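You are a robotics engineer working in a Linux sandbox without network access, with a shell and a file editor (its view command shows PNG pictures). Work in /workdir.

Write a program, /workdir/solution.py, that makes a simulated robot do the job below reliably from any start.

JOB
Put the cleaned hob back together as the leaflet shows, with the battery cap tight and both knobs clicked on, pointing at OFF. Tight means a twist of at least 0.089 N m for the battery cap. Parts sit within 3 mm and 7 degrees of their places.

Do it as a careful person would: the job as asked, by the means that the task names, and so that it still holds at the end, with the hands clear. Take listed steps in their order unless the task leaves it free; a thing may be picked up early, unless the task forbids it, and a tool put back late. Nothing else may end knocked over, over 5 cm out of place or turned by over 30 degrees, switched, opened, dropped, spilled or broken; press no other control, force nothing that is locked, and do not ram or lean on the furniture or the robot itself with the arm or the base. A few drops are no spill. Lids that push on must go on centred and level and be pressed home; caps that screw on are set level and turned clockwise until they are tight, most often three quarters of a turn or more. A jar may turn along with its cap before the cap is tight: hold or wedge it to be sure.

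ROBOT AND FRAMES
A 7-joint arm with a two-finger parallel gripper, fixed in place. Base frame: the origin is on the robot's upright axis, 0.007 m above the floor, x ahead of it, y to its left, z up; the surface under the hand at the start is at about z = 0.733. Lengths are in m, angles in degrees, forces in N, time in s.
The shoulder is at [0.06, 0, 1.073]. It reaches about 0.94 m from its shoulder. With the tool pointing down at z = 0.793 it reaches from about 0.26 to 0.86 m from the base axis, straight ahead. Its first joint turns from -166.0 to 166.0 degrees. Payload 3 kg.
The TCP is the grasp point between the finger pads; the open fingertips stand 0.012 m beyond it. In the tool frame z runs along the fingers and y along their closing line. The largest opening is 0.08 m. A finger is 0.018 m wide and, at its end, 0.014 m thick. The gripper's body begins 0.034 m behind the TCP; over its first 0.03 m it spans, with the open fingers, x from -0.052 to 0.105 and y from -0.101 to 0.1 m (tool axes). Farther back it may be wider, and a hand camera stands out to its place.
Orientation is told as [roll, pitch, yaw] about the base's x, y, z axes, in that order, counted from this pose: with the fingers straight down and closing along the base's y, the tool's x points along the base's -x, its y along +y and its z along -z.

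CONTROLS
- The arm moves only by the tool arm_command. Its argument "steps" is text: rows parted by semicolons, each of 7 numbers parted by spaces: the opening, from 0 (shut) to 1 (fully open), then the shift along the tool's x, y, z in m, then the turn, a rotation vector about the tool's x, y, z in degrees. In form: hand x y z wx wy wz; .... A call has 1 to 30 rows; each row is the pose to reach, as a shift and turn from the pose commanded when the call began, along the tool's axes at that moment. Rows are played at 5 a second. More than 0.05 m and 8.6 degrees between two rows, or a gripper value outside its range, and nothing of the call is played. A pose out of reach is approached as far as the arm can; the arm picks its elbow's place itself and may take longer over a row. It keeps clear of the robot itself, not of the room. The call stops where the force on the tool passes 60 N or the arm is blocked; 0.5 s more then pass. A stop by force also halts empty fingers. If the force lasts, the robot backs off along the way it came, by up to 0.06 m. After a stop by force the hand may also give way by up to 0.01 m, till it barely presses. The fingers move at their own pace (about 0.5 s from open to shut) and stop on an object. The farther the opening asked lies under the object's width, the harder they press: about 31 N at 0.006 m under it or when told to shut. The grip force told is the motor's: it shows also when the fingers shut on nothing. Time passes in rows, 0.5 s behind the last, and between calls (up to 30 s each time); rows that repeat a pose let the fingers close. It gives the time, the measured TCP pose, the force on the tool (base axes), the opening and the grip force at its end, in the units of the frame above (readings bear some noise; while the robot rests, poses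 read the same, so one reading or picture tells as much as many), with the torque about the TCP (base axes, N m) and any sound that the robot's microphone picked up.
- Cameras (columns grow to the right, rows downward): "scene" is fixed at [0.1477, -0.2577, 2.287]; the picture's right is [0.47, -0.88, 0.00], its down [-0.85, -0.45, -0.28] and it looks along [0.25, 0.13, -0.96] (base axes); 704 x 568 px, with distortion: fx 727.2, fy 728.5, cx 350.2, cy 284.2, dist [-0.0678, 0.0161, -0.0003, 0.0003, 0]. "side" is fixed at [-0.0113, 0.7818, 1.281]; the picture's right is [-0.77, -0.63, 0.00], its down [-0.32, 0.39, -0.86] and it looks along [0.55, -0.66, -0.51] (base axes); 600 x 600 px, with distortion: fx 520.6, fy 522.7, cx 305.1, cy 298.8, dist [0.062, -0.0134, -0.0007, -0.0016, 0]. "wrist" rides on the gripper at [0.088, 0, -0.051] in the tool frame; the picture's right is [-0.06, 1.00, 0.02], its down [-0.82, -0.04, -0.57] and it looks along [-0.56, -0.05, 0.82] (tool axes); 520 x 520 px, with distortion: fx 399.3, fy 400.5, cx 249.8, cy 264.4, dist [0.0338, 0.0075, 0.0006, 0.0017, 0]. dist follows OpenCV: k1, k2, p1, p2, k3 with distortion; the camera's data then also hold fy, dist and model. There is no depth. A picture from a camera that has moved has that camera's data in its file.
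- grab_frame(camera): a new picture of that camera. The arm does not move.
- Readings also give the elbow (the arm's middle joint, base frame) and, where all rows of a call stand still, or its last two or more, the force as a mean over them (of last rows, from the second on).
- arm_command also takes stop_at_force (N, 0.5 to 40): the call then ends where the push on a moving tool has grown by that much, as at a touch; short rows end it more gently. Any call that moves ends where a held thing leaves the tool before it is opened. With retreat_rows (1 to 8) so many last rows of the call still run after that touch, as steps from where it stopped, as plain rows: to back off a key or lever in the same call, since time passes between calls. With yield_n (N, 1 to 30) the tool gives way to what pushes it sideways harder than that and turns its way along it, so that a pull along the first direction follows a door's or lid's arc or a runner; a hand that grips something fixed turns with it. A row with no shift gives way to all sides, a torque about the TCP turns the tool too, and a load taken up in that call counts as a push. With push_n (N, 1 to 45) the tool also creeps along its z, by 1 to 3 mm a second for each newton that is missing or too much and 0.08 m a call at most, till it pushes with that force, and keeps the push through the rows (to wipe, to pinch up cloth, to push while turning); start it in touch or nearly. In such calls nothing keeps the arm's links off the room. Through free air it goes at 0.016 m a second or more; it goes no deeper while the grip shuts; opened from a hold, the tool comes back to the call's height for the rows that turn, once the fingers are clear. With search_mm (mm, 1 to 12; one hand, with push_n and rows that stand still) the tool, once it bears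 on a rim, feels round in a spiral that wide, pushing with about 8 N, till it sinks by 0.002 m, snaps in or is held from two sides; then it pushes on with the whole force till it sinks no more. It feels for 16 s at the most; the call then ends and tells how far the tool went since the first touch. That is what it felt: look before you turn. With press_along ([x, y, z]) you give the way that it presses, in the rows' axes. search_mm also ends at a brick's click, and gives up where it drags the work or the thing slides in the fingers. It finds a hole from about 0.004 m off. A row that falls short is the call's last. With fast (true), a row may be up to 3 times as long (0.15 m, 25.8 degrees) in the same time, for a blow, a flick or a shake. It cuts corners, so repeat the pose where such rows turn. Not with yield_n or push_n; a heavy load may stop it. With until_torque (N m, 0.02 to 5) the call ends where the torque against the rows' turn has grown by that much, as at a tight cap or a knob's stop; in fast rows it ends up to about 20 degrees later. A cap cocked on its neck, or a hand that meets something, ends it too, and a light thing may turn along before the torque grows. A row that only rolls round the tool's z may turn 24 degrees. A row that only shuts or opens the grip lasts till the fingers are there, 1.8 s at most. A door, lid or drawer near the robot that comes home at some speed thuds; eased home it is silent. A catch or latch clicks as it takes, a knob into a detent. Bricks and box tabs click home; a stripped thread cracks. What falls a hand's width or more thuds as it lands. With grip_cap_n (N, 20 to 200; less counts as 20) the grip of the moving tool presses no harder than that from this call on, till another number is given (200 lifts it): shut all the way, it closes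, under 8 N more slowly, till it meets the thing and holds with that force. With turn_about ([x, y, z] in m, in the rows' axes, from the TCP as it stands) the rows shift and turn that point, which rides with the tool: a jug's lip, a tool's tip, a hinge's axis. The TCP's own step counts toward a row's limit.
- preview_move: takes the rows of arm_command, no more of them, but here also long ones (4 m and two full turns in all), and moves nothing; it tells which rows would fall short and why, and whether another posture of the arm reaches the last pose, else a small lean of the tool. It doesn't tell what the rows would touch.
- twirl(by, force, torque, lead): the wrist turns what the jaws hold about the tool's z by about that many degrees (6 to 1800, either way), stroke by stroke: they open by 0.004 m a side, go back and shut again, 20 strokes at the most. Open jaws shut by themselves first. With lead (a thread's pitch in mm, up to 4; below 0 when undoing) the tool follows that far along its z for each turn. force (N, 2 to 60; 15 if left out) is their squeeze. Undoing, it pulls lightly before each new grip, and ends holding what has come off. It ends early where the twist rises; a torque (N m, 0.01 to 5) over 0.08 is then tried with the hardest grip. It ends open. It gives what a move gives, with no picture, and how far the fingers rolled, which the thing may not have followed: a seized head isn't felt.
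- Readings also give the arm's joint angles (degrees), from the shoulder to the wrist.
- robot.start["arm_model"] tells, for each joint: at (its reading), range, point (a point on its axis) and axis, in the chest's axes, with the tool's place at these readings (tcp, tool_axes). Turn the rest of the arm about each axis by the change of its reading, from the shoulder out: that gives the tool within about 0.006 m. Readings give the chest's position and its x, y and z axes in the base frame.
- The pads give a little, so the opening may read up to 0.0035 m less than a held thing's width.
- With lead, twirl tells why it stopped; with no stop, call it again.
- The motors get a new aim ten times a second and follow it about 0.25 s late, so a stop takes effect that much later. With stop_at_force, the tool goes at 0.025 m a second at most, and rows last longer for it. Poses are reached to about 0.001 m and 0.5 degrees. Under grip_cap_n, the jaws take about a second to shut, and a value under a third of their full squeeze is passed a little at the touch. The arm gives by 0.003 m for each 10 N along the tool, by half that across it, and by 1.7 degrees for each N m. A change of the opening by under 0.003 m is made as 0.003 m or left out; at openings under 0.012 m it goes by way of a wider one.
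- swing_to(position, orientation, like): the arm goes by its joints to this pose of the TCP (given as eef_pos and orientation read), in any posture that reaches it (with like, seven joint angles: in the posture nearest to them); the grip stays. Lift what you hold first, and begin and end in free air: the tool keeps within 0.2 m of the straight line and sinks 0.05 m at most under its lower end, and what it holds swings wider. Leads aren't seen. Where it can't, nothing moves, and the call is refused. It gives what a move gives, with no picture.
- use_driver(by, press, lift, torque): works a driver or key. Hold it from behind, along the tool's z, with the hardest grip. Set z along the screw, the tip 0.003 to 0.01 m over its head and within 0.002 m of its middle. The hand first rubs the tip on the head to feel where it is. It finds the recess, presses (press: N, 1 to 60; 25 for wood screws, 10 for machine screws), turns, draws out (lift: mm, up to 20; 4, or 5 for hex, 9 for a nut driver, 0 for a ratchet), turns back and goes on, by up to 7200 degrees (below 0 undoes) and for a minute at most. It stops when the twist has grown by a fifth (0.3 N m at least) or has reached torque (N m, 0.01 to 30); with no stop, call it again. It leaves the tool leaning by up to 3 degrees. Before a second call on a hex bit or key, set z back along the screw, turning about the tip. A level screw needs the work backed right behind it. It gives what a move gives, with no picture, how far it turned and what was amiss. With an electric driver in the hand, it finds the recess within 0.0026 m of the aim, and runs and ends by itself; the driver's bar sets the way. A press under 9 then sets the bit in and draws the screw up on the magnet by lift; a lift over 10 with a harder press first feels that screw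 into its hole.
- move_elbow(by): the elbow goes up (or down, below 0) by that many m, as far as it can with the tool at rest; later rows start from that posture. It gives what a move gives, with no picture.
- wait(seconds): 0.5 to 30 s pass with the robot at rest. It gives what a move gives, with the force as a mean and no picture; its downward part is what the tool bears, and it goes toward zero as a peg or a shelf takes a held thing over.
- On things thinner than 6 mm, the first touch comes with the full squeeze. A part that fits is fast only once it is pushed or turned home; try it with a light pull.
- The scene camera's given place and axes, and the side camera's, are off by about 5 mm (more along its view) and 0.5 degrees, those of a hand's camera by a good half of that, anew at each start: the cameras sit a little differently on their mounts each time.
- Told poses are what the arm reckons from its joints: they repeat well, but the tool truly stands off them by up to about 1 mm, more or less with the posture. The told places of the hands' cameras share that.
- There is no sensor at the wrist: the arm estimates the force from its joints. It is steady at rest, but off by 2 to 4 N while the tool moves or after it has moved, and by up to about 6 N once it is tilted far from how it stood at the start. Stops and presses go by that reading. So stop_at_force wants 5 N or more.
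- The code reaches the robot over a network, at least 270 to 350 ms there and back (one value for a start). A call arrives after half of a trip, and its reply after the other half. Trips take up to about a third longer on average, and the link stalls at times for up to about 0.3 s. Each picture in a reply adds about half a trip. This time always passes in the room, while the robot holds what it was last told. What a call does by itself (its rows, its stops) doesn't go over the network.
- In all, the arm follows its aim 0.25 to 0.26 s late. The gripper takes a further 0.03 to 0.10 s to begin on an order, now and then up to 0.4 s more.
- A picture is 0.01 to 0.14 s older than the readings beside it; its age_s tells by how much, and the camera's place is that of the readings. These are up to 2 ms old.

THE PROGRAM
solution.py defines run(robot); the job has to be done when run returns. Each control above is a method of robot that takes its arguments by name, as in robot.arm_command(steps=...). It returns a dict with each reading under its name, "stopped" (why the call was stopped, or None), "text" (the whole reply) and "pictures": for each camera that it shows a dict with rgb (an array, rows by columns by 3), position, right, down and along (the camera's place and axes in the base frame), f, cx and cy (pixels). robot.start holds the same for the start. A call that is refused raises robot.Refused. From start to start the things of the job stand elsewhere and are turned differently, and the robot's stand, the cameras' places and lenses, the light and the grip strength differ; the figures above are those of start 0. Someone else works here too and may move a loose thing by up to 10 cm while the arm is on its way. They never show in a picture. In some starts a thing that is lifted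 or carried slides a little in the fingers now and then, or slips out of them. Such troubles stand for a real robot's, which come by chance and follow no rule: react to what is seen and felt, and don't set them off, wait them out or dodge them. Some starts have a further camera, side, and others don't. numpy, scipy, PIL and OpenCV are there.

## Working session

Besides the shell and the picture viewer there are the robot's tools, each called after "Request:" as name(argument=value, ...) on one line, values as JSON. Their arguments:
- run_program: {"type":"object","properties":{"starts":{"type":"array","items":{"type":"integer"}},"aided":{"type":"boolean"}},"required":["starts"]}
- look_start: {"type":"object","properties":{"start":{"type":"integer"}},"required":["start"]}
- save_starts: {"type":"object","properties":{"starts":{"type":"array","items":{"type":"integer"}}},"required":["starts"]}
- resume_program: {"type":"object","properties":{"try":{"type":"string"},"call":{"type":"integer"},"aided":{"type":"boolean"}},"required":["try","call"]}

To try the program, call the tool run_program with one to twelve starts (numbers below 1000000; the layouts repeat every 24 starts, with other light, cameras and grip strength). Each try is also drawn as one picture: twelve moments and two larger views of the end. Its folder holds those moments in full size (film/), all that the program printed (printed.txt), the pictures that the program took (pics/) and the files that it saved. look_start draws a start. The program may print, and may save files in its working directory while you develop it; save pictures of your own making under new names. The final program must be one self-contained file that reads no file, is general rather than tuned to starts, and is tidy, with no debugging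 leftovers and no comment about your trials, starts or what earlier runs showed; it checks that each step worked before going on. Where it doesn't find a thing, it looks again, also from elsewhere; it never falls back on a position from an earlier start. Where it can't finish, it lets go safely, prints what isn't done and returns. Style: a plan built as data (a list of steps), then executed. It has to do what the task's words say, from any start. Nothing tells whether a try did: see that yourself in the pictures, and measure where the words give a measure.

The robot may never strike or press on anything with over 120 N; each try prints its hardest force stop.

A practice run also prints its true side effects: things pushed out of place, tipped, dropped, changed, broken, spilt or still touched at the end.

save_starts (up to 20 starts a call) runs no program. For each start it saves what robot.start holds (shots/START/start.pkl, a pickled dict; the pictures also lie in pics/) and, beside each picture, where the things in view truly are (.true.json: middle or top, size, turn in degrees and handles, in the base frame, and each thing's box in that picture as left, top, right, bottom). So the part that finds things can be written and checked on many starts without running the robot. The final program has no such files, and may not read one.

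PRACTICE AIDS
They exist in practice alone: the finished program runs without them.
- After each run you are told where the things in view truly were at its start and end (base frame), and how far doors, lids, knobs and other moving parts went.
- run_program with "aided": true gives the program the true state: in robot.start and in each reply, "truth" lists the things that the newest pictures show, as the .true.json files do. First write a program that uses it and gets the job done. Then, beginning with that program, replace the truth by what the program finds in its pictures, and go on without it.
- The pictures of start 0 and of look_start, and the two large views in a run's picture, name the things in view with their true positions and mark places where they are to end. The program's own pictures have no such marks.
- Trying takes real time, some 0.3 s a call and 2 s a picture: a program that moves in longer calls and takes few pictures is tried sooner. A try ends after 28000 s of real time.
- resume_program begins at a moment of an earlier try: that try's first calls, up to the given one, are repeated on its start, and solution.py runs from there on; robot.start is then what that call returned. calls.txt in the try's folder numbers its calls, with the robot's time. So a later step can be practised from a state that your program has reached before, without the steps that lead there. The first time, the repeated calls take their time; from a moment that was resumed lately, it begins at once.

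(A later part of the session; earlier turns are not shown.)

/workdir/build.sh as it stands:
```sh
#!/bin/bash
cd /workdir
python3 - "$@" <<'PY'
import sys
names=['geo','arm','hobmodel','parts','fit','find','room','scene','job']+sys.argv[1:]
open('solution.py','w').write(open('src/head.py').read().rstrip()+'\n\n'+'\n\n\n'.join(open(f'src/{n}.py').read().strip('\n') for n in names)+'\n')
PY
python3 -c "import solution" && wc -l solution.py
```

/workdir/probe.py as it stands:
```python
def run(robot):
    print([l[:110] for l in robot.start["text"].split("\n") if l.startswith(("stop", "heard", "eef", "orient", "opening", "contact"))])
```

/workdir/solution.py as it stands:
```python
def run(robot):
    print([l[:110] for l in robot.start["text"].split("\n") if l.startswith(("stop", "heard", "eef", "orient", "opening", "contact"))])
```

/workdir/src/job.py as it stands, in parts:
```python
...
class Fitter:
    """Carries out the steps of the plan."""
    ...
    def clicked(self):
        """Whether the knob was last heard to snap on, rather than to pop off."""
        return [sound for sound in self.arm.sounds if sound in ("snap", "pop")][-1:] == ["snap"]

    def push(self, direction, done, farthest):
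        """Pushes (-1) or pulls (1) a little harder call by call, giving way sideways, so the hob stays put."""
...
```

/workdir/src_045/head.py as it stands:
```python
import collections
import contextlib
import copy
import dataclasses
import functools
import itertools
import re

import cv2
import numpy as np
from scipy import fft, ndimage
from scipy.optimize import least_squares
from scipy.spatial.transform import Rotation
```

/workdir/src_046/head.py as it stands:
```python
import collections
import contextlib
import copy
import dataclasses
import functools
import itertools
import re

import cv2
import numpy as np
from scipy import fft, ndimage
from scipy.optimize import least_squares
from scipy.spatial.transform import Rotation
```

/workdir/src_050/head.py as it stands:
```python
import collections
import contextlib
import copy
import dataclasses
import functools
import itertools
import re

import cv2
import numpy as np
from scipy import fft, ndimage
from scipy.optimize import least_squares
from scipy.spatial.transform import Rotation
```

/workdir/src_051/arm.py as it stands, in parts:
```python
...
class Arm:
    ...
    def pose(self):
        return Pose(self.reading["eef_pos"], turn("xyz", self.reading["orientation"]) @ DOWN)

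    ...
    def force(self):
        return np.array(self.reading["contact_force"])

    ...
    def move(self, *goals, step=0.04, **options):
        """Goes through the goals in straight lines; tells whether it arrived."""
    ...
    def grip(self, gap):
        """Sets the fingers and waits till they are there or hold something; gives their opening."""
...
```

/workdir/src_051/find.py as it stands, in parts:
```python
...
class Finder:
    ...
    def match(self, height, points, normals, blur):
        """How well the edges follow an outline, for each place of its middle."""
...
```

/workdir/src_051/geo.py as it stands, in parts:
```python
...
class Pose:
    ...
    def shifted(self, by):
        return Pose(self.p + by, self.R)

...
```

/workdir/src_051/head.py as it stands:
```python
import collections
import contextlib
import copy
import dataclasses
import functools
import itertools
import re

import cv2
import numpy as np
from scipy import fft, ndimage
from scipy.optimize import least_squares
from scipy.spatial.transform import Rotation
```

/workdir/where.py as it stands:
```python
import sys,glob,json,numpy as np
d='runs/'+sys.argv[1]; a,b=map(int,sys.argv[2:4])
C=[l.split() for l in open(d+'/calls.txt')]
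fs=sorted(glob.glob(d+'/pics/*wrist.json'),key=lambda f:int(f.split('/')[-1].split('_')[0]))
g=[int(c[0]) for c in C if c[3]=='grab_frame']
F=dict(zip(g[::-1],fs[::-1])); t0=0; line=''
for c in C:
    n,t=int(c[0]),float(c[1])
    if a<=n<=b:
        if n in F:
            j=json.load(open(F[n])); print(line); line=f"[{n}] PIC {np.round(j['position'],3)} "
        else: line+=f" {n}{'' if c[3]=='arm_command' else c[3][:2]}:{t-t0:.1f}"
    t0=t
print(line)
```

```bash
cd /workdir && for s in 2412 2416 2420; do grep -B9 -A2 "heard: snap" runs/050_start$s/log.txt | grep -v fit | sed -E 's/ J \[.*//; s/arm_command//' | cut -c1-130 | head -13; echo; done
```

```text
[466]    .   1097.8 [0.3857, 0.1959, 0.8413] [0.1, 0.1, 77.0] F [-1.6, -2.3, 7.6] M 0.07 o 0.0321
[467]    .   1099.1 [0.3855, 0.196, 0.8413] [0.0, 0.0, 77.0] F [-0.1, -3.0, 9.5] M 0.06 o 0.0321
[468]    .   1100.3 [0.3855, 0.1959, 0.8412] [0.0, -0.1, 77.0] F [-0.8, -1.6, 14.3] M 0.06 o 0.0321
[469]    .   1101.6 [0.3856, 0.1959, 0.8412] [0.0, -0.1, 77.0] F [-1.6, -2.0, 17.1] M 0.06 o 0.0321
[470]    .   1102.8 [0.3857, 0.1958, 0.8412] [0.0, -0.1, 77.0] F [-3.2, -2.7, 22.5] M 0.07 o 0.0321
[471]    .   1104.0 [0.3857, 0.1958, 0.8411] [0.0, -0.1, 77.0] F [-4.0, -3.2, 25.4] M 0.07 o 0.0321
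[472]    .   1105.3 [0.3856, 0.1959, 0.841] [-0.2, -0.2, 77.0] F [-3.4, -4.6, 29.9] M 0.07 o 0.0321
[473]    .   1106.5 [0.3856, 0.1958, 0.841] [-0.3, -0.4, 77.0] F [-3.8, -2.9, 32.1] M 0.06 o 0.0321
[474]    .   1107.7 [0.3851, 0.1957, 0.8401] [-0.1, -0.2, 77.0] F [-3.3, -4.3, 35.7] M 0.07 o 0.0321
[474]   ! ['heard: snap'] 
[475]    .   1109.6 [0.3852, 0.1957, 0.8401] [0.0, -0.1, 76.8] F [0.6, -2.1, 0.6] M 0.03 o 0.0318
[476]    .   1110.8 [0.385, 0.196, 0.8401] [-0.4, -0.1, 77.0] F [1.0, -1.6, -0.9] M 0.08 o 0.0378
--

[425]    .   948.4 [0.4037, 0.1395, 0.8384] [0.0, 0.2, 84.0] F [-0.1, 0.2, 2.0] M 0.09 o 0.032
[426]    .   949.5 [0.4037, 0.1395, 0.8384] [0.0, 0.2, 84.0] F [0.1, 0.1, 1.9] M 0.1 o 0.032
[427]    .  {'stop_at_force': 7} 951.3 [0.4038, 0.1395, 0.8384] [0.0, 0.2, 79.7] F [0.1, -1.0, 1.0] M 0.02 o 0.032
[428]    .   952.5 [0.4038, 0.1396, 0.8384] [0.0, 0.2, 79.7] F [-0.4, -0.7, 3.5] M 0.02 o 0.032
[429]    .   953.7 [0.4041, 0.1397, 0.8383] [-0.1, 0.2, 79.7] F [-1.5, -1.1, 9.0] M 0.02 o 0.032
[430]    .   954.9 [0.4041, 0.1396, 0.8382] [-0.1, 0.1, 79.8] F [-1.2, -0.2, 11.4] M 0.02 o 0.032
[431]    .   956.1 [0.4042, 0.1395, 0.8382] [-0.2, 0.1, 79.8] F [-2.7, -0.4, 17.1] M 0.02 o 0.032
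[432]    .   957.4 [0.4041, 0.1398, 0.8381] [-0.2, 0.1, 79.7] F [-1.8, -2.1, 19.3] M 0.02 o 0.032
[433]    .   958.5 [0.4033, 0.1396, 0.8371] [0.0, 0.2, 79.7] F [-4.7, -1.3, 23.9] M 0.04 o 0.032
[433]   ! ['heard: snap'] 
[434]    .   960.0 [0.4033, 0.1396, 0.8371] [0.0, 0.2, 79.7] F [1.3, 0.4, 0.8] M 0.02 o 0.032
[435]    .   961.7 [0.4033, 0.1396, 0.837] [0.0, 0.2, 79.7] F [0.6, 0.3, 0.7] M 0.05 o 0.038
--

[447]    .  {'stop_at_force': 7} 1006.9 [0.3506, -0.2373, 0.8335] [-0.2, 0.1, -12.7] F [-1.0, -0.1, 0.1] M -0.13 o 0.0328
[448]    .   1008.1 [0.3508, -0.2375, 0.8333] [-0.2, 0.0, -12.7] F [-1.7, 0.3, 5.4] M -0.1 o 0.0328
[449]    .   1009.3 [0.3508, -0.2376, 0.8333] [-0.3, -0.1, -12.7] F [-0.8, 0.7, 7.5] M -0.1 o 0.0328
[450]    .   1010.4 [0.3509, -0.2375, 0.8333] [-0.3, -0.1, -12.7] F [-2.2, 1.8, 13.4] M -0.12 o 0.0328
[451]    .   1011.6 [0.351, -0.2374, 0.8332] [-0.3, -0.1, -12.7] F [-3.3, 0.2, 15.6] M -0.12 o 0.0328
[452]    .   1012.9 [0.351, -0.2374, 0.8332] [-0.4, -0.1, -12.7] F [-4.8, 0.9, 21.3] M -0.12 o 0.0328
[453]    .   1014.1 [0.3509, -0.2376, 0.8332] [-0.3, -0.2, -12.7] F [-2.7, 3.0, 23.4] M -0.12 o 0.0328
[454]    .   1015.3 [0.3509, -0.2375, 0.8331] [-0.4, -0.3, -12.7] F [-3.5, 1.7, 25.8] M -0.12 o 0.0328
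[455]    .   1016.5 [0.3505, -0.2374, 0.832] [-0.3, -0.3, -12.6] F [-5.6, 3.2, 29.5] M -0.09 o 0.0328
[455]   ! ['heard: snap'] 
[456]    .   1018.1 [0.3505, -0.2374, 0.832] [-0.3, -0.4, -12.6] F [-1.7, 0.7, 3.1] M -0.08 o 0.0328
[457]    .   1019.3 [0.3505, -0.2371, 0.8312] [-0.3, -0.3, -12.6] F [-1.3, -0.5, 0.2] M -0.16 o 0.0378
--
```

```bash
cd /workdir && for s in 4800 4803 4804 4806; do echo == $s; n=$(wc -l < runs/051_start$s/calls.txt); python3 where.py 051_start$s $((n-240)) $((n-60)) | grep -v "sw:" | awk 'NF>9' | cut -c1-330; done
```

```text
== 4800
[317] PIC [ 0.319 -0.088  0.943]  318:1.7 319:3.4 320:1.5 321:1.2 322:6.7 323:1.2 324:3.9 325:1.4 326:6.6 327:1.9 328:3.8 329:1.5 330:7.0 331:1.8 332:3.9 333:1.4 334:2.7 335:1.3 336:1.4 337:1.6 338:1.4 339:2.2 340:1.2 341:1.4 342:1.5 343:1.4 344:6.2 345:1.8 346:3.9 347:1.4 348:6.2 349:1.5 350:3.8 351:1.5 352:6.2 353:1.5 354:3.8 
[388] PIC [0.263 0.501 0.875]  389:1.8 390:3.2 391:1.5 392:1.4 393:6.1 394:2.2
[395] PIC [0.338 0.093 0.96 ]  396:2.2 397:3.8 398:1.5 399:1.8 400:1.2 401:1.4
[412] PIC [0.337 0.092 0.943]  413:1.7 414:3.2 415:1.5 416:1.2 417:1.2 418:1.2 419:1.2 420:1.3 421:1.6 422:1.8 423:1.3 424:1.4
[435] PIC [0.575 0.421 0.842]  436:1.8 437:3.3 438:1.4 439:1.4 440:5.9 441:4.3
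[446] PIC [ 0.399 -0.241  0.925]  447:2.1 448:4.1 449:1.4 450:1.9 451:1.2 452:1.4
[462] PIC [ 0.397 -0.241  0.91 ]  463:1.8 464:3.2 465:1.4 466:1.2 467:1.3 468:1.3 469:1.3 470:1.2 471:1.4 472:1.4 473:1.9 474:1.2 475:1.5
== 4803
 335:1.2 336:1.2 337:1.5 338:2.5 339:1.3 340:1.2 341:1.7 342:1.4 343:6.3 344:1.8 345:3.9 346:1.4 347:6.3 348:1.8 349:3.9 350:1.4 351:3.0 352:1.3 353:1.3 354:1.5 355:1.4 356:7.1 357:1.4 358:3.9 359:1.4 360:1.7 361:1.2 362:1.5 363:1.2 364:1.4 365:1.5 366:1.3 367:1.4 368:1.0 369:1.4 370:6.3 371:1.5 372:3.8 373:1.4 374:6.3 375:1.2 3
[395] PIC [0.295 0.572 0.861]  396:1.8 397:3.3 398:1.5 399:1.4 400:5.9 401:2.7
[402] PIC [0.31  0.102 0.944]  403:2.2 404:4.1 405:1.4 406:1.8 407:1.3 408:1.5
[418] PIC [0.31  0.102 0.928]  419:1.7 420:3.3 421:1.4 422:1.4 423:1.2 424:1.3 425:1.2 426:2.2 427:2.0 428:1.3 429:1.4
[439] PIC [ 0.739 -0.144  0.853]  440:1.8 441:3.2 442:1.4 443:1.5 444:5.9 445:2.8
[446] PIC [0.313 0.156 0.932]  447:2.1 448:3.8 449:1.3 450:1.9 451:1.4 452:1.4
[462] PIC [0.308 0.207 0.965]  463:1.8 464:3.2 465:1.5 466:1.4 467:6.2 468:5.3 469:3.6
[470] PIC [0.325 0.022 0.984]  471:2.2 472:4.2 473:1.9 474:1.8 475:1.3 476:1.4
[487] PIC [0.323 0.022 0.969]  488:1.8 489:3.3 490:1.4 491:1.3 492:1.4 493:1.2 494:1.4 495:1.2 496:1.3 497:1.5 498:1.4 499:1.9 500:1.2 501:1.4
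== 4804
[301] PIC [0.321 0.036 0.942]  302:1.7 303:3.4 304:1.4 305:1.2 306:5.3 307:1.2 308:1.4 309:3.4 310:1.5 311:1.3 312:1.2 313:1.5 314:1.0 315:1.4 316:6.2 317:1.3 318:3.8 319:1.4 320:8.4 321:1.6 322:3.8 323:1.4 324:1.6 325:1.2 326:1.5 327:1.2 328:1.4 329:6.6 330:1.2 331:1.2 332:4.0 333:1.4 334:6.6 335:1.9 336:3.8 337:1.4 338:6.2 339
[373] PIC [0.41  0.526 0.84 ]  374:1.7 375:3.3 376:1.4 377:1.4 378:5.7 379:2.4
[388] PIC [0.352 0.098 0.923]  389:2.3 390:2.7 391:3.3 392:1.5 393:1.8 394:1.2 395:1.4
[405] PIC [0.352 0.097 0.907]  406:1.7 407:3.2 408:1.4 409:1.0 410:1.5 411:1.8 412:1.2 413:1.5
[424] PIC [ 0.662 -0.472  0.875]  425:1.7 426:3.2 427:1.4 428:1.4 429:6.1 430:5.2 431:3.6
[432] PIC [0.348 0.045 0.96 ]  433:2.1 434:4.0 435:1.4 436:1.8 437:1.2 438:1.4
[449] PIC [0.348 0.045 0.943]  450:1.8 451:3.2 452:1.4 453:1.2 454:1.2 455:1.0 456:1.4 457:1.9 458:1.1 459:1.5
== 4806
 306:1.7 307:3.5 308:1.4 309:1.3 310:7.8 311:1.7 312:3.9 313:1.4 314:1.7 315:1.2 316:1.5 317:1.3 318:1.8 319:7.1 320:1.8 321:3.9 322:1.4 323:6.2 324:1.9 325:4.0 326:1.7 327:3.3 328:1.3 329:1.6 330:1.6 331:1.5 332:6.6 333:1.9 334:3.8 335:1.5 336:1.4 337:1.2 338:1.5 339:1.0 340:1.4 341:6.7 342:1.9 343:3.8 344:1.5 345:6.2 346:1.7 3
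[382] PIC [0.39  0.639 0.878]  383:1.8 384:3.2 385:1.5 386:1.4 387:6.1 388:5.3 389:1.0
[390] PIC [0.298 0.12  0.964]  391:2.2 392:4.0 393:1.5 394:1.8 395:1.4 396:1.4
[407] PIC [0.298 0.1   0.928]  408:1.8 409:3.2 410:1.5 411:1.2 412:1.3 413:1.2 414:1.1 415:1.8 416:1.9 417:1.2 418:1.5
[429] PIC [ 0.574 -0.424  0.866]  430:1.8 431:4.0 432:1.5 433:1.4 434:5.9 435:3.1
[440] PIC [ 0.238 -0.002  0.944]  441:2.2 442:4.1 443:1.6 444:1.9 445:1.2 446:1.5
[456] PIC [0.307 0.016 0.962]  457:1.8 458:3.3 459:1.4 460:1.3 461:1.2 462:1.3 463:1.2 464:1.3 465:1.2 466:1.3 467:1.6 468:1.4 469:1.9 470:1.2 471:1.5
```

```bash
cd /workdir && ./build.sh dbg
```

```text
2022 solution.py
```

Request:
run_program(starts=[4800,4803,4804,4806,4810], aided=false)

```text
start 4800: the program ran to its end; ended at 1237 s after 554 calls; force stops 1, the hardest at 60 N; side effects: none; picture: runs/055_start4800/film.png
truly, at the start (base frame, m): demonstration hob middle [0.466, -0.042, 0.779], turned -80.0 degrees; wide-holed drip bowl middle [0.595, 0.273, 0.74], turned -55.0 degrees; large burner head middle [0.803, 0.366, 0.742], turned 24.0 degrees; large flame ring middle [0.594, 0.41, 0.739], turned 96.0 degrees; large burner cap middle [0.667, -0.604, 0.74], turned 71.0 degrees; pan support middle [0.364, 0.266, 0.761], turned -87.0 degrees; narrow-holed drip bowl middle [0.594, -0.41, 0.74], turned -70.0 degrees; small burner head middle [0.758, -0.34, 0.742], turned 58.0 degrees; small flame ring middle [0.708, 0.136, 0.739], turned 131.0 degrees; small burner cap middle [0.761, -0.406, 0.74], turned -43.0 degrees; pan support middle [0.392, -0.379, 0.761], turned -87.0 degrees; spark battery middle [0.375, -0.53, 0.757], turned 95.0 degrees; gas knob middle [0.308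, 0.47, 0.746], turned -35.0 degrees; gas knob middle [0.495, 0.45, 0.746], turned -23.0 degrees; battery cap middle [0.489, -0.537, 0.745], turned 7.0 degrees
truly, at the end (base frame, m): demonstration hob middle [0.466, -0.042, 0.779], turned -80.0 degrees; wide-holed drip bowl middle [0.486, 0.061, 0.806], turned -78.0 degrees; large burner head middle [0.486, 0.062, 0.814], turned -80.0 degrees; large flame ring middle [0.486, 0.062, 0.824], turned 30.0 degrees; large burner cap middle [0.486, 0.062, 0.831], turned -10.0 degrees; pan support middle [0.487, 0.063, 0.827], turned -80.0 degrees; narrow-holed drip bowl middle [0.521, -0.133, 0.806], turned -50.0 degrees; small burner head middle [0.519, -0.133, 0.814], turned -80.0 degrees; small flame ring middle [0.52, -0.133, 0.824], turned 96.0 degrees; small burner cap middle [0.52, -0.132, 0.831], turned -18.0 degrees; pan support middle [0.519, -0.134, 0.827], turned -80.0 degrees; spark battery middle [0.365, -0.06, 0.795], turned 152.0 degrees; gas knob middle [0.348, 0.038, 0.813], turned -79.0 degrees; gas knob middle [0.382, -0.157, 0.813], turned -82.0 degrees; battery cap middle [0.365, -0.06, 0.812], turned 79.0 degrees
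Setback: the large burner cap is no longer where it was.
The hob is back together.

start 4803: the program ran to its end; ended at 1474 s after 651 calls; force stops 0; side effects: none; picture: runs/055_start4803/film.png
truly, at the start (base frame, m): demonstration hob middle [0.415, 0.095, 0.794], turned -85.0 degrees; wide-holed drip bowl middle [0.62, -0.273, 0.756], turned -78.0 degrees; large burner head middle [0.567, 0.534, 0.758], turned -55.0 degrees; large flame ring middle [0.557, -0.383, 0.755], turned 108.0 degrees; large burner cap middle [0.743, 0.427, 0.756], turned -148.0 degrees; pan support middle [0.37, 0.416, 0.777], turned -95.0 degrees; narrow-holed drip bowl middle [0.588, 0.406, 0.756], turned 63.0 degrees; small burner head middle [0.432, 0.586, 0.758], turned -78.0 degrees; small flame ring middle [0.666, 0.238, 0.755], turned -75.0 degrees; small burner cap middle [0.757, -0.338, 0.756], turned -15.0 degrees; pan support middle [0.397, -0.29, 0.777], turned -71.0 degrees; spark battery middle [0.422, -0.437, 0.773], turned -95.0 degrees; gas knob middle [0.672, -0.09, 0.761], turned 146.0 degrees; gas knob middle [0.244, 0.509, 0.761], turned 53.0 degrees; battery cap middle [0.624, -0.509, 0.76], turned -17.0 degrees
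truly, at the end (base frame, m): demonstration hob middle [0.415, 0.095, 0.794], turned -85.0 degrees; wide-holed drip bowl middle [0.444, 0.195, 0.821], turned -30.0 degrees; large burner head middle [0.442, 0.195, 0.829], turned -85.0 degrees; large flame ring middle [0.443, 0.196, 0.838], turned 142.0 degrees; large burner cap middle [0.443, 0.196, 0.845], turned -83.0 degrees; pan support middle [0.443, 0.195, 0.842], turned -85.0 degrees; narrow-holed drip bowl middle [0.462, 0.001, 0.821], turned 24.0 degrees; small burner head middle [0.461, 0.001, 0.829], turned -84.0 degrees; small flame ring middle [0.462, 0.001, 0.838], turned -115.0 degrees; small burner cap middle [0.462, 0.001, 0.845], turned 34.0 degrees; pan support middle [0.461, 0.001, 0.842], turned -85.0 degrees; spark battery middle [0.315, 0.086, 0.81], turned -17.0 degrees; gas knob middle [0.324, -0.012, 0.828], turned -84.0 degrees; gas knob middle [0.306, 0.183, 0.828], turned -87.0 degrees; battery cap middle [0.315, 0.086, 0.827], turned 155.0 degrees
Setback: the arm stopped: stopped in row 3: the held thing left the tool; the commanded pose is now the measured one.
Setback: the small burner cap doesn't sit right.
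Setback: the battery cap is no longer where it was.
The hob is back together.

start 4804: the program ran to its end; ended at 1152 s after 508 calls; force stops 0; side effects: none; picture: runs/055_start4804/film.png
truly, at the start (base frame, m): demonstration hob middle [0.45, 0.089, 0.776], turned -88.0 degrees; wide-holed drip bowl middle [0.581, 0.46, 0.738], turned 78.0 degrees; large burner head middle [0.63, 0.629, 0.74], turned 9.0 degrees; large flame ring middle [0.741, 0.403, 0.737], turned 109.0 degrees; large burner cap middle [0.639, -0.061, 0.738], turned 68.0 degrees; pan support middle [0.385, 0.422, 0.759], turned -106.0 degrees; narrow-holed drip bowl middle [0.736, -0.226, 0.738], turned -96.0 degrees; small burner head middle [0.709, 0.583, 0.74], turned 122.0 degrees; small flame ring middle [0.65, 0.118, 0.737], turned -169.0 degrees; small burner cap middle [0.62, -0.32, 0.738], turned 168.0 degrees; pan support middle [0.441, -0.333, 0.759], turned -159.0 degrees; spark battery middle [0.482, -0.448, 0.755], turned 34.0 degrees; gas knob middle [0.376, 0.607, 0.743], turned -72.0 degrees; gas knob middle [0.675, -0.415, 0.743], turned 76.0 degrees; battery cap middle [0.488, 0.584, 0.742], turned 27.0 degrees
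truly, at the end (base frame, m): demonstration hob middle [0.449, 0.089, 0.776], turned -88.0 degrees; wide-holed drip bowl middle [0.484, 0.189, 0.803], turned 67.0 degrees; large burner head middle [0.484, 0.189, 0.811], turned -89.0 degrees; large flame ring middle [0.485, 0.189, 0.821], turned 35.0 degrees; large burner cap middle [0.486, 0.189, 0.828], turned 115.0 degrees; pan support middle [0.484, 0.189, 0.824], turned -88.0 degrees; narrow-holed drip bowl middle [0.489, -0.008, 0.803], turned -61.0 degrees; small burner head middle [0.489, -0.008, 0.811], turned -88.0 degrees; small flame ring middle [0.49, -0.008, 0.821], turned 58.0 degrees; small burner cap middle [0.49, -0.008, 0.828], turned -160.0 degrees; pan support middle [0.491, -0.009, 0.824], turned -178.0 degrees; spark battery middle [0.348, 0.086, 0.792], turned -174.0 degrees; gas knob middle [0.345, 0.184, 0.811], turned -89.0 degrees; gas knob middle [0.351, -0.013, 0.811], turned -88.0 degrees; battery cap middle [0.348, 0.086, 0.81], turned 63.0 degrees
The hob is back together.

start 4806: the program ran to its end; ended at 1388 s after 612 calls; force stops 1, the hardest at 60 N; side effects: none; picture: runs/055_start4806/film.png
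truly, at the start (base frame, m): demonstration hob middle [0.407, 0.091, 0.782], turned -84.0 degrees; wide-holed drip bowl middle [0.586, -0.24, 0.742], turned -75.0 degrees; large burner head middle [0.654, 0.571, 0.745], turned 116.0 degrees; large flame ring middle [0.646, -0.375, 0.741], turned 112.0 degrees; large burner cap middle [0.8, 0.43, 0.743], turned -102.0 degrees; pan support middle [0.365, 0.457, 0.764], turned -88.0 degrees; narrow-holed drip bowl middle [0.551, 0.465, 0.742], turned -93.0 degrees; small burner head middle [0.762, -0.264, 0.745], turned -174.0 degrees; small flame ring middle [0.648, -0.016, 0.741], turned 165.0 degrees; small burner cap middle [0.722, 0.539, 0.743], turned -25.0 degrees; pan support middle [0.413, -0.263, 0.764], turned 180.0 degrees; spark battery middle [0.424, -0.441, 0.76], turned -28.0 degrees; gas knob middle [0.439, 0.601, 0.748], turned 141.0 degrees; gas knob middle [0.514, -0.378, 0.748], turned 74.0 degrees; battery cap middle [0.503, 0.642, 0.747], turned 50.0 degrees
truly, at the end (base frame, m): demonstration hob middle [0.406, 0.091, 0.782], turned -84.0 degrees; wide-holed drip bowl middle [0.435, 0.196, 0.81], turned 24.0 degrees; large burner head middle [0.434, 0.197, 0.818], turned -84.0 degrees; large flame ring middle [0.434, 0.197, 0.828], turned 118.0 degrees; large burner cap middle [0.434, 0.197, 0.836], turned 160.0 degrees; pan support middle [0.433, 0.196, 0.832], turned -84.0 degrees; narrow-holed drip bowl middle [0.456, -0.007, 0.81], turned -149.0 degrees; small burner head middle [0.455, -0.006, 0.818], turned -84.0 degrees; small flame ring middle [0.456, -0.006, 0.828], turned 36.0 degrees; small burner cap middle [0.455, -0.006, 0.836], turned 161.0 degrees; pan support middle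 [0.456, -0.006, 0.832], turned -174.0 degrees; spark battery middle [0.302, 0.08, 0.798], turned 8.0 degrees; gas knob middle [0.292, 0.181, 0.818], turned -87.0 degrees; gas knob middle [0.313, -0.022, 0.818], turned -83.0 degrees; battery cap middle [0.302, 0.079, 0.817], turned -104.0 degrees
Setback: the wide-holed drip bowl doesn't sit right.
Setback: the wide-holed drip bowl doesn't sit right.
The hob is back together.

start 4810: the program ran to its end; ended at 1387 s after 596 calls; force stops 1, the hardest at 77 N; side effects: none; picture: runs/055_start4810/film.png
truly, at the start (base frame, m): demonstration hob middle [0.467, -0.057, 0.792], turned -92.0 degrees; wide-holed drip bowl middle [0.638, 0.27, 0.75], turned -165.0 degrees; large burner head middle [0.642, -0.555, 0.753], turned -138.0 degrees; large flame ring middle [0.698, -0.283, 0.749], turned -170.0 degrees; large burner cap middle [0.727, 0.047, 0.751], turned -167.0 degrees; pan support middle [0.399, 0.279, 0.773], turned -93.0 degrees; narrow-holed drip bowl middle [0.612, -0.401, 0.75], turned -75.0 degrees; small burner head middle [0.616, 0.544, 0.753], turned -9.0 degrees; small flame ring middle [0.678, -0.124, 0.749], turned 120.0 degrees; small burner cap middle [0.831, -0.389, 0.751], turned 80.0 degrees; pan support middle [0.43, -0.405, 0.773], turned -95.0 degrees; spark battery middle [0.298, -0.419, 0.769], turned 61.0 degrees; gas knob middle [0.41, 0.507, 0.756], turned -109.0 degrees; gas knob middle [0.467, -0.63, 0.756], turned -143.0 degrees; battery cap middle [0.524, 0.364, 0.755], turned -72.0 degrees
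truly, at the end (base frame, m): demonstration hob middle [0.467, -0.057, 0.792], turned -92.0 degrees; wide-holed drip bowl middle [0.512, 0.048, 0.82], turned 176.0 degrees; large burner head middle [0.51, 0.046, 0.829], turned -93.0 degrees; large flame ring middle [0.512, 0.046, 0.839], turned -173.0 degrees; large burner cap middle [0.511, 0.047, 0.847], turned -155.0 degrees; pan support middle [0.512, 0.046, 0.843], turned -92.0 degrees; narrow-holed drip bowl middle [0.504, -0.163, 0.82], turned -42.0 degrees; small burner head middle [0.503, -0.163, 0.829], turned -92.0 degrees; small flame ring middle [0.504, -0.164, 0.839], turned -18.0 degrees; small burner cap middle [0.504, -0.164, 0.847], turned -58.0 degrees; pan support middle [0.503, -0.164, 0.843], turned -92.0 degrees; spark battery middle [0.36, -0.052, 0.809], turned 87.0 degrees; gas knob middle [0.363, 0.052, 0.828], turned -94.0 degrees; gas knob middle [0.355, -0.157, 0.828], turned -93.0 degrees; battery cap middle [0.359, -0.053, 0.827], turned -163.0 degrees
Setback: the pan support is no longer where it was.
The hob is back together.
```

```bash
cd /workdir && for s in 4800 4806 4810; do echo == $s; grep -B10 -A2 "passed its limit" runs/055_start$s/log.txt | sed -E 's/ J \[.*//; s/arm_command//' | cut -c1-150 ; done
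```

```text
== 4800
[443]    .  {'stop_at_force': 7} 993.6 [0.3832, -0.1576, 0.8336] [0.1, -0.1, 99.7] F [0.4, -0.3, -0.4] M -0.04 o 0.0314
[443]   ! ['stopped in row 10: the force on the tool changed by as much as was ask'] 
[444]    .   995.4 [0.3831, -0.157, 0.8754] [0.1, -0.1, 99.7] F [0.5, 1.0, -0.2] M 0.28 o 0.0314
[445]   fit follow 1 search 0 d [-0.1  0.   0.1] [0. 0. 0.] sup 0.71/0.71 n 78
[445]   fit follow 1 search 45 d [-0.1  0.   0.1] [0. 0. 0.] sup 0.72/0.72 n 78
[445]   fit follow 1 search 45 d [-0.1  0.   0.5] [-0.   1.4  0. ] sup 0.71/0.71 n 79
[445] HELD knob [-0.1  0.   0.1] [0. 0. 0.]
[445]   fit track_hob 1 search 0 d [-0.2 -0.   0.1] [0. 0. 0.] sup 0.95/0.95 n 109
[446]    .   998.0 [0.3831, -0.1572, 0.8392] [0.1, -0.1, 99.7] F [0.0, 1.2, 0.4] M 0.1 o 0.0314
[447]    .  {'stop_at_force': 7} 1000.6 [0.3833, -0.1575, 0.8336] [0.0, -0.6, 99.7] F [-0.3, -0.1, 0.8] M 0.03 o 0.0314
[447]   ! ['stopped in row 9: the force on the tool passed its limit at 60 N (the '] 
[448]    .   1002.4 [0.383, -0.1574, 0.8751] [0.0, -0.6, 99.6] F [1.2, 0.9, 1.0] M 0.17 o 0.0314
[449]   fit follow 1 search 0 d [ 0.   0.  -0.1] [0. 0. 0.] sup 0.70/0.70 n 77
== 4806
[346]    .   780.9 [0.5939, 0.2741, 0.8546] [1.6, 10.0, 59.6] F [-1.9, 2.3, 0.7] M 0.17 o 0.0289
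[347]    .   786.1 [0.3216, 0.0833, 0.8751] [-0.1, 15.2, 30.9] F [-0.8, 1.4, -0.6] M -0.1 o 0.0289
[348]    .   787.4 [0.3027, 0.0785, 0.8757] [-0.1, 15.0, 30.9] F [-0.4, 0.8, -1.0] M 0.0 o 0.0289
[349]   fit follow 1 search 0 d [ 0.2 -1.5  0.1] [0. 0. 0.] sup 0.94/0.94 n 33
[349]   fit follow 1 search 45 d [ 0.2 -1.5  0.1] [0. 0. 0.] sup 0.97/0.97 n 34
[349]   fit follow 1 search 45 d [ 0.2 -1.5  0.1] [-0.   0.1 -0. ] sup 0.97/0.97 n 34
[349] HELD battery cap [ 0.2 -1.5  0.1] [0. 0. 0.]
[349]   fit track_hob 1 search 0 d [-0.4  0.2  0. ] [0. 0. 0.] sup 1.00/1.00 n 45
[350]    .   790.0 [0.3026, 0.0787, 0.8408] [-0.1, 15.0, 30.9] F [-0.6, 1.5, 0.2] M 0.25 o 0.0289
[351]    .  {'stop_at_force': 7} 794.2 [0.3026, 0.0793, 0.8255] [-0.1, 15.0, 30.9] F [-1.6, 2.1, 2.2] M 0.22 o 0.0289
[351]   ! ['stopped in row 15: the force on the tool passed its limit at 60 N (the'] 
[352]    .   795.5 [0.3026, 0.0793, 0.8255] [-0.2, 15.0, 30.9] F [-2.0, 2.4, 0.9] M 0.22 o 0.0347
[353]    .   797.3 [0.3026, 0.0792, 0.85] [-0.2, 15.0, 30.9] F [-0.8, 1.0, -0.2] M -0.17 o 0.0347
== 4810
[417]   ! ['stopped in row 6: the force on the tool changed by as much as was aske'] 
[418]    .   937.4 [0.3636, 0.0524, 0.839] [-0.2, 5.2, 88.0] F [-1.8, -0.8, 7.1] M 0.03 o 0.0336
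[419]    .   938.6 [0.3636, 0.0523, 0.839] [-0.2, 5.1, 88.1] F [-4.0, 1.3, 10.6] M 0.04 o 0.0336
[420]    .   939.8 [0.3636, 0.0524, 0.8389] [-0.2, 5.2, 88.0] F [-3.4, -1.2, 13.4] M 0.04 o 0.0336
[421]    .   941.0 [0.3636, 0.0526, 0.8389] [-0.2, 5.2, 88.0] F [-5.0, -2.4, 20.3] M 0.04 o 0.0336
[422]    .   942.2 [0.3635, 0.0526, 0.8389] [-0.3, 5.1, 88.0] F [-3.6, -1.8, 22.6] M 0.03 o 0.0336
[423]    .   943.4 [0.3636, 0.0527, 0.8388] [-0.4, 5.1, 88.0] F [-5.2, -2.6, 29.2] M 0.04 o 0.0336
[424]    .   944.6 [0.3635, 0.0526, 0.8387] [-0.5, 5.1, 88.0] F [-3.8, -2.0, 31.7] M 0.03 o 0.0336
[425]    .   945.9 [0.3635, 0.0526, 0.8385] [-0.6, 5.1, 88.0] F [-5.2, -2.7, 37.3] M 0.03 o 0.0336
[426]    .   947.2 [0.3631, 0.0525, 0.8364] [-0.4, 4.9, 87.6] F [-1.1, -0.1, 0.7] M -0.12 o 0.0336
[426]   ! ['heard: snap', 'stopped in row 2: the force on the tool passed its limit at 77 N (the '] 
[427]    .   948.2 [0.3631, 0.0525, 0.8365] [0.0, 4.8, 87.5] F [-1.1, -0.1, 4.0] M 0.0 o 0.0336
[428]    .   949.4 [0.3638, 0.0531, 0.8354] [-0.7, 5.0, 87.9] F [-1.2, 0.3, 0.1] M 0.04 o 0.0388
```

```bash
cd /workdir && cat > t38.py <<'E'
import glob,re,numpy as np
rows=[]
pat=re.compile(r"\[(\d+)\]\s+\. arm_command (\{.*?\})? ?([\d.]+) \[(.*?)\] \[(.*?)\] F \[(.*?)\] M \S+ o (\S+)")
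for f in sorted(glob.glob('runs/0[345]*/log.txt')):
    L=open(f).read().split('\n')
    for i,l in enumerate(L):
        if 'heard: snap' in l:
            seq=[]
            for k in L[i-1::-1]:
                m=pat.match(k)
                if 'fit' in k: break
                if m: seq.append((float(m[4].split(',')[2]),np.array(eval(m[6])),float(m[7]),np.array(eval(m[4]))))
            seq=[s for s in seq if abs(s[2]-seq[0][2])<.002]
            if len(seq)>2: rows.append((seq[1][1][2],f[5:18],(seq[-1][0]-seq[1][0])*1e3,(seq[1][0]-seq[0][0])*1e3,seq[0][1][2],seq[0][2],'LIMIT' if 'limit' in l else ''))
rows.sort(reverse=True)
print(len(rows),np.percentile([r[0] for r in rows],[0,10,25,50,75,90,100]))
for r in rows[:22]+sorted(rows[22:],key=lambda r:-r[2])[:10]: print('F %.0f %s slid %.1f jump %.1f after %.0f o %.4f %s'%r)
E
python3 t38.py; grep -B12 "heard: snap" runs/055_start4810/log.txt | tail -13 | sed -E 's/ J \[.*//; s/arm_command//' | cut -c1-150
```

```text
106 [-0.6    3.15  10.3   19.05  26.725 33.65  39.1  ]
F 39 055_start4810 slid 0.7 jump 1.0 after 40 o 0.0336 
F 38 044_start226/ slid 0.4 jump 0.8 after 20 o 0.0335 
F 38 044_start226/ slid 0.4 jump 0.7 after 38 o 0.0337 
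F 37 036_start155/ slid 0.4 jump 1.0 after 28 o 0.0334 
F 37 055_start4810 slid 0.6 jump 2.1 after 1 o 0.0336 LIMIT
F 36 055_start4806 slid 0.5 jump 0.8 after 37 o 0.0324 
F 36 044_start228/ slid 0.4 jump 0.9 after 38 o 0.0319 
F 35 050_start2422 slid 0.5 jump 1.1 after 33 o 0.0335 
F 35 050_start2419 slid 0.4 jump 1.0 after 37 o 0.0319 
F 35 031_start128/ slid 0.1 jump 1.0 after 32 o 0.0323 
F 34 044_start238/ slid 0.3 jump 0.8 after 22 o 0.0338 
F 33 031_start136/ slid 0.3 jump 0.8 after 39 o 0.0320 
F 33 031_start127/ slid 0.3 jump 1.1 after 40 o 0.0312 
F 33 031_start125/ slid 0.4 jump 0.8 after 37 o 0.0316 
F 33 044_start221/ slid 0.2 jump 1.0 after 24 o 0.0315 
F 32 050_start2419 slid 0.2 jump 1.2 after 11 o 0.0319 
F 32 038_start184/ slid 0.3 jump 1.3 after 34 o 0.0321 
F 32 050_start2412 slid 0.4 jump 0.9 after 36 o 0.0321 
F 31 036_start155/ slid 0.2 jump 0.9 after 38 o 0.0335 
F 31 038_start171/ slid 0.3 jump 1.0 after 12 o 0.0312 
F 30 039_start194/ slid 0.4 jump 0.9 after 31 o 0.0321 
F 30 055_start4803 slid 0.3 jump 0.9 after 37 o 0.0311 
F 3 038_start177/ slid 6.0 jump 11.4 after 2 o 0.0330 
F -1 036_start137/ slid 5.5 jump 10.3 after 2 o 0.0314 
F -0 036_start142/ slid 5.4 jump 11.1 after -1 o 0.0335 
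F 26 036_start141/ slid 0.7 jump 0.8 after 27 o 0.0329 
F 27 050_start2420 slid 0.7 jump 0.7 after 30 o 0.0328 
F 25 050_start2417 slid 0.6 jump 1.0 after 26 o 0.0316 
F 18 044_start236/ slid 0.4 jump 0.9 after 21 o 0.0326 
F 27 044_start221/ slid 0.4 jump 0.9 after 31 o 0.0315 
F 26 039_start194/ slid 0.4 jump 0.9 after 30 o 0.0321 
F 25 031_start136/ slid 0.4 jump 0.8 after 12 o 0.0322 
[468]    .   1032.2 [0.3558, -0.1578, 0.8378] [0.2, 0.1, 88.5] F [-3.3, -1.4, 0.2] M 0.16 o 0.0336
[469]    .   1033.5 [0.3557, -0.1579, 0.8376] [0.1, 0.0, 88.5] F [-1.7, -0.2, 3.4] M 0.15 o 0.0336
[470]    .   1034.7 [0.3558, -0.1579, 0.8376] [0.2, 0.0, 88.5] F [-4.9, -1.1, 6.6] M 0.14 o 0.0336
[471]    .   1035.9 [0.3559, -0.158, 0.8376] [0.2, 0.0, 88.5] F [-6.6, -0.5, 12.9] M 0.14 o 0.0336
[472]    .   1037.1 [0.3558, -0.1581, 0.8375] [0.1, 0.0, 88.5] F [-4.9, 1.2, 15.0] M 0.14 o 0.0336
[473]    .   1038.4 [0.3558, -0.1581, 0.8375] [0.0, 0.1, 88.5] F [-5.2, 0.2, 20.6] M 0.14 o 0.0336
[474]    .   1039.6 [0.3558, -0.1581, 0.8375] [0.0, 0.1, 88.5] F [-5.9, 0.2, 23.1] M 0.14 o 0.0336
[475]    .   1040.8 [0.3559, -0.1582, 0.8373] [-0.1, 0.2, 88.5] F [-7.3, 1.0, 29.2] M 0.14 o 0.0336
[476]    .   1042.0 [0.3558, -0.1582, 0.8374] [-0.1, 0.2, 88.5] F [-8.0, 1.3, 31.5] M 0.14 o 0.0336
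[477]    .   1043.2 [0.3557, -0.1582, 0.8373] [-0.2, 0.3, 88.6] F [-5.4, 1.4, 33.1] M 0.14 o 0.0336
[478]    .   1044.5 [0.3557, -0.1583, 0.8371] [-0.3, 0.3, 88.5] F [-7.0, 1.8, 39.1] M 0.14 o 0.0336
[479]    .   1045.7 [0.3551, -0.1581, 0.8361] [0.0, 0.3, 88.5] F [-7.2, -0.9, 39.6] M 0.16 o 0.0336
[479]   ! ['heard: snap'] 
```

```bash
cd /workdir && cat > src/x5.py <<'E'
def run(robot):
    f = Fitter(robot, PLAN); arm = f.arm; arm.gap = 0
    home = arm.pose; rng = np.random.default_rng(0); out = collections.defaultdict(list)
    for k in range(40):
        dz = (0, -1, 3, 5)[k % 4]
        arm.grip(0.042); arm.move(home.shifted([*rng.normal(0, 0.0003, 2), dz / 1000]), step=0.002); arm.grip(0)
        arm.sounds.clear(); z0 = arm.pose.p[2]; seen = []
        def done():
            seen.append((arm.pose.p[2], arm.force[2], re.findall(r"limit at (\d+)", arm.reading['text'])))
            return f.clicked()
        f.push(-1, done, 0.008)
        out[dz].append("F%.0f/%.1f/%.1f%s%s" % (seen[-2][1], (z0 - seen[-2][0]) * 1e3, (seen[-2][0] - seen[-1][0]) * 1e3, ''.join('!' + x for s in seen for x in s[2]), '' if f.clicked() else 'NO'))
        arm.move(arm.pose.shifted(0.0 * UP))
        f.push(1, lambda: not f.clicked(), 0.003)
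        arm.move(home.shifted(dz / 1000 * UP), step=0.001, stop_at_force=7)
    for dz, v in out.items(): print(dz, *v)
E
./build.sh dbg x5
```

```text
2040 solution.py
```

Request:
resume_program(try="051_start4810", call=447)

```text
start 4810: the program ran to its end; ended at 2014 s after 761 calls; force stops 1, the hardest at 101 N; side effects: hob knob small is still touched; picture: runs/056_start4810/film.png
truly, at the start (base frame, m): demonstration hob middle [0.467, -0.057, 0.792], turned -92.0 degrees; wide-holed drip bowl middle [0.638, 0.27, 0.75], turned -165.0 degrees; large burner head middle [0.642, -0.555, 0.753], turned -138.0 degrees; large flame ring middle [0.698, -0.283, 0.749], turned -170.0 degrees; large burner cap middle [0.727, 0.047, 0.751], turned -167.0 degrees; pan support middle [0.399, 0.279, 0.773], turned -93.0 degrees; narrow-holed drip bowl middle [0.612, -0.401, 0.75], turned -75.0 degrees; small burner head middle [0.616, 0.544, 0.753], turned -9.0 degrees; small flame ring middle [0.678, -0.124, 0.749], turned 120.0 degrees; small burner cap middle [0.831, -0.389, 0.751], turned 80.0 degrees; pan support middle [0.43, -0.405, 0.773], turned -95.0 degrees; spark battery middle [0.298, -0.419, 0.769], turned 61.0 degrees; gas knob middle [0.41, 0.507, 0.756], turned -109.0 degrees; gas knob middle [0.467, -0.63, 0.756], turned -143.0 degrees; battery cap middle [0.524, 0.364, 0.755], turned -72.0 degrees
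truly, at the end (base frame, m): demonstration hob middle [0.467, -0.057, 0.792], turned -92.0 degrees; wide-holed drip bowl middle [0.511, 0.046, 0.82], turned 150.0 degrees; large burner head middle [0.51, 0.047, 0.829], turned -93.0 degrees; large flame ring middle [0.511, 0.047, 0.839], turned -172.0 degrees; large burner cap middle [0.511, 0.047, 0.847], turned -155.0 degrees; pan support middle [0.399, 0.279, 0.773], turned -93.0 degrees; narrow-holed drip bowl middle [0.503, -0.164, 0.82], turned -43.0 degrees; small burner head middle [0.503, -0.163, 0.829], turned -92.0 degrees; small flame ring middle [0.504, -0.163, 0.839], turned -17.0 degrees; small burner cap middle [0.504, -0.163, 0.847], turned -57.0 degrees; pan support middle [0.43, -0.405, 0.773], turned -95.0 degrees; gas knob middle [0.363, 0.052, 0.828], turned -92.0 degrees; gas knob middle [0.356, -0.158, 0.831], turned -92.0 degrees; battery cap middle [0.359, -0.053, 0.827], turned -163.0 degrees
0 F35/1.1/1.1 F33/0.5/1.0 F38/0.6/0.8 F6/0.2/1.3 F34/0.4/2.2!101 F40/5.9/0.8 F36/0.6/0.9 F6/1.2/1.2 F10/0.4/1.1 F14/0.8/1.5
-1 F36/0.4/1.1 F37/0.5/0.8 F36/0.7/0.5 F15/0.1/1.0 F10/0.2/1.2 F38/0.5/1.2 F12/0.1/1.3 F39/0.2/1.1 F8/0.2/1.0 F38/0.4/0.9
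3 F31/2.7/1.2 F22/2.0/1.6 F34/2.3/0.9 F18/1.6/1.8 F15/1.9/1.5 F32/1.9/1.3 F12/1.7/1.5 F19/2.3/1.2 F33/2.0/1.3 F34/2.2/0.9
5 F33/3.0/1.8 F27/2.7/1.5 F35/0.4/0.9 F15/0.6/1.0 F12/1.3/1.9 F36/2.3/3.3 F9/1.8/1.9 F35/1.4/2.9 F19/0.6/1.0 F36/1.0/1.0
```

```bash
cd /workdir && cat > src/x5.py <<'E'
def run(robot):
    f = Fitter(robot, PLAN); arm = f.arm; arm.gap = 0
    home = arm.pose; rng = np.random.default_rng(1); out = collections.defaultdict(list); rec = []
    for k in range(135):
        dz = (0, -2, 5)[k % 3]
        spot = home.shifted([*rng.normal(0, 0.0003, 2), dz / 1000])
        arm.grip(0.042); arm.move(spot, step=0.001, stop_at_force=7); arm.grip(0)
        arm.sounds.clear(); z0 = arm.pose.p[2]; seen = []
        def done():
            seen.append((arm.pose.p[2], arm.force[2], re.findall(r"limit at (\d+)", arm.reading['text']), (arm.pose.p - home.p) * 1e3, arm.force))
            return f.clicked()
        f.push(-1, done, 0.008)
        rec.append((dz, seen, f.clicked(), _L['n'])); _pk.dump(rec, open('rec.pkl', 'wb'))
        out[dz] += [x for s in seen for x in s[2]]
        f.push(1, lambda: not f.clicked(), 0.003)
        arm.move(arm.pose.shifted(-0.001 * UP), step=0.001, stop_at_force=7)
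    for dz, v in out.items(): print(dz, *v)
E
./build.sh dbg x5
```

```text
2041 solution.py
```

Request:
resume_program(try="051_start4810", call=447)

```text
start 4810: the simulator could not run this start; take another
```

```bash
cd /workdir; ls runs | tail -3; ls runs/057*; tail -3 runs/057*/log.txt | cut -c1-200
```

```text
055_start4810
056_start4810
057_start4810
log.txt
pics
printed.txt
rec.pkl
solution.py
[1353]    . arm_command  2819.4 [0.3555, -0.1582, 0.8352] [-0.3, 0.2, 87.8] F [-0.3, 0.0, 22.4] M 0.28 o 0.0122 J [-12, -2, -17, 168, -3, 14, -114]
[1354]    . arm_command  2820.6 [0.3555, -0.1582, 0.8347] [-0.1, 0.1, 87.8] F [-1.2, 1.0, 25.4] M 0.29 o 0.0122 J [-12, -2, -17, 168, -3, 14, -114]
[1355]    . arm_command  2821.8 [0.3555, -0.1582, 0.8347] [-0.1, 0.1, 87.8] F [-2.2, 2.5, 30.6] M 0.29 o 0.0122 J [-12, -2, -17, 168, -3, 15, -114]
```

```bash
cd /workdir && cat > t39.py <<'E'
import pickle,sys,numpy as np
np.set_printoptions(precision=1,suppress=True)
R=pickle.load(open(f'runs/{sys.argv[1]}/rec.pkl','rb'))
print(len(R))
for dz in sorted({r[0] for r in R}):
    print(dz,*["%d:F%.0f/%.1f>%.1f/x%.1f%s%s"%(n,s[-2][1],s[-2][3][2],s[-1][3][2],s[-1][3][0]-s[-2][3][0],''.join('!'+x for q in s for x in q[2]),'' if c else 'NO') for d,s,c,n in R if d==dz and len(s)>1])
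E
python3 t39.py 057_start4810; grep -c "limit" runs/057*/log.txt; grep -n "o 0.012" runs/057*/log.txt | head -1 | cut -c1-150
```

```text
72
-2 28:F33/-1.8>-2.8/x-0.4 77:F5/-1.2>-2.7/x-0.2 127:F1/-1.2>-2.6/x0.0 183:F10/-7.6>-8.7/x0.1 241:F30/-7.9>-8.8/x-0.3 290:F28/-1.2>-2.3/x-0.3 348:F24/-6.8>-8.6/x-0.3 404:F24/-7.1>-8.8/x-0.3 460:F38/-8.1>-9.0/x-0.4 517:F25/-6.0>-8.6/x-0.4 571:F28/-5.7>-8.8/x-0.3 616:F7/-1.6>-2.7/x0.1 669:F34/-1.8>-2.4/x-0.5 725:F31/-7.7>-8.7/x-0.3 774:F25/-1.6>-2.6/x-0.4 844:F43/-3.7>-3.7/x-0.1NO 911:F37/-3.5>-3.5/x0.0!60NO 967:F46/-3.6>-3.6/x0.0NO 1027:F44/-3.5>-3.5/x-0.1NO 1093:F37/-3.4>-3.4/x0.0!75NO 1158:F47/-3.8>-3.8/x0.0!60NO 1214:F42/-3.4>-3.4/x0.0NO 1268:F47/-3.7>-3.7/x-0.1NO 1323:F46/-3.7>-3.7/x0.0NO
0 11:F8/-0.9>-2.1/x-0.2 62:F31/-1.3>-2.1/x0.3 113:F38/-1.6>-2.6/x-0.6 163:F10/-1.0>-2.1/x-0.2 219:F8/-0.7>-2.4/x-0.3 275:F34/-0.1>-2.5/x-0.7!116 329:F36/-1.8>-2.8/x-0.5 383:F28/0.3>-0.8/x0.1 440:F36/-1.3>-2.2/x-0.6 497:F37/-1.6>-2.5/x-0.4 552:F35/-1.6>-2.7/x-0.5 602:F6/-1.3>-1.8/x0.2 649:F35/-1.5>-2.5/x-0.5 705:F21/0.0>-0.9/x0.1 759:F36/-1.2>-2.2/x-0.4 827:F27/-3.8>-3.8/x0.0!236NO 887:F47/-3.4>-3.4/x0.0NO 949:F49/-3.6>-3.6/x0.0NO 1010:F48/-3.6>-3.6/x0.0NO 1069:F38/-3.7>-3.7/x0.0!91NO 1135:F36/-3.5>-3.5/x0.0!125NO 1197:F45/-3.8>-3.8/x0.0NO 1251:F42/-3.7>-3.7/x-0.1NO 1305:F44/-3.6>-3.6/x0.0NO
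5 46:F5/4.5>3.4/x-0.4 91:F4/3.9>3.1/x-0.1 147:F23/0.5>-0.6/x-0.2 201:F17/0.6>-0.6/x-0.3 258:F38/4.1>3.3/x-0.2 310:F37/4.0>3.0/x-0.5 365:F4/4.6>3.3/x-0.3 420:F34/3.9>3.2/x-0.4 477:F8/4.4>3.3/x0.1 532:F5/4.6>3.2/x-0.2 587:F8/4.2>3.0/x0.5 630:F4/4.0>2.9/x-0.1 687:F13/0.7>-0.7/x-0.4 742:F39/4.1>3.2/x0.1 803:F10/4.2>4.1/x0.0!202NO 868:F34/4.1>4.1/x0.0!161NO 929:F47/2.3>2.3/x0.0NO 991:F42/5.7>4.4/x-0.2!181!194NO 1045:F45/2.2>2.1/x0.0NO 1111:F45/4.3>4.2/x-0.1NO 1177:F50/4.2>4.2/x0.0NO 1232:F45/4.3>4.3/x0.0NO 1286:F46/4.0>4.0/x0.0NO 1341:F47/4.2>4.2/x0.0NO
12
897:[808]    . arm_command  2105.5 [0.3541, -0.1578, 0.8374] [0.5, -0.2, 87.8] F [-5.3, -0.1, -0.6] M 0.05 o 0.012 J [-17, -3, -12, 168, -3, 16, -114]
```

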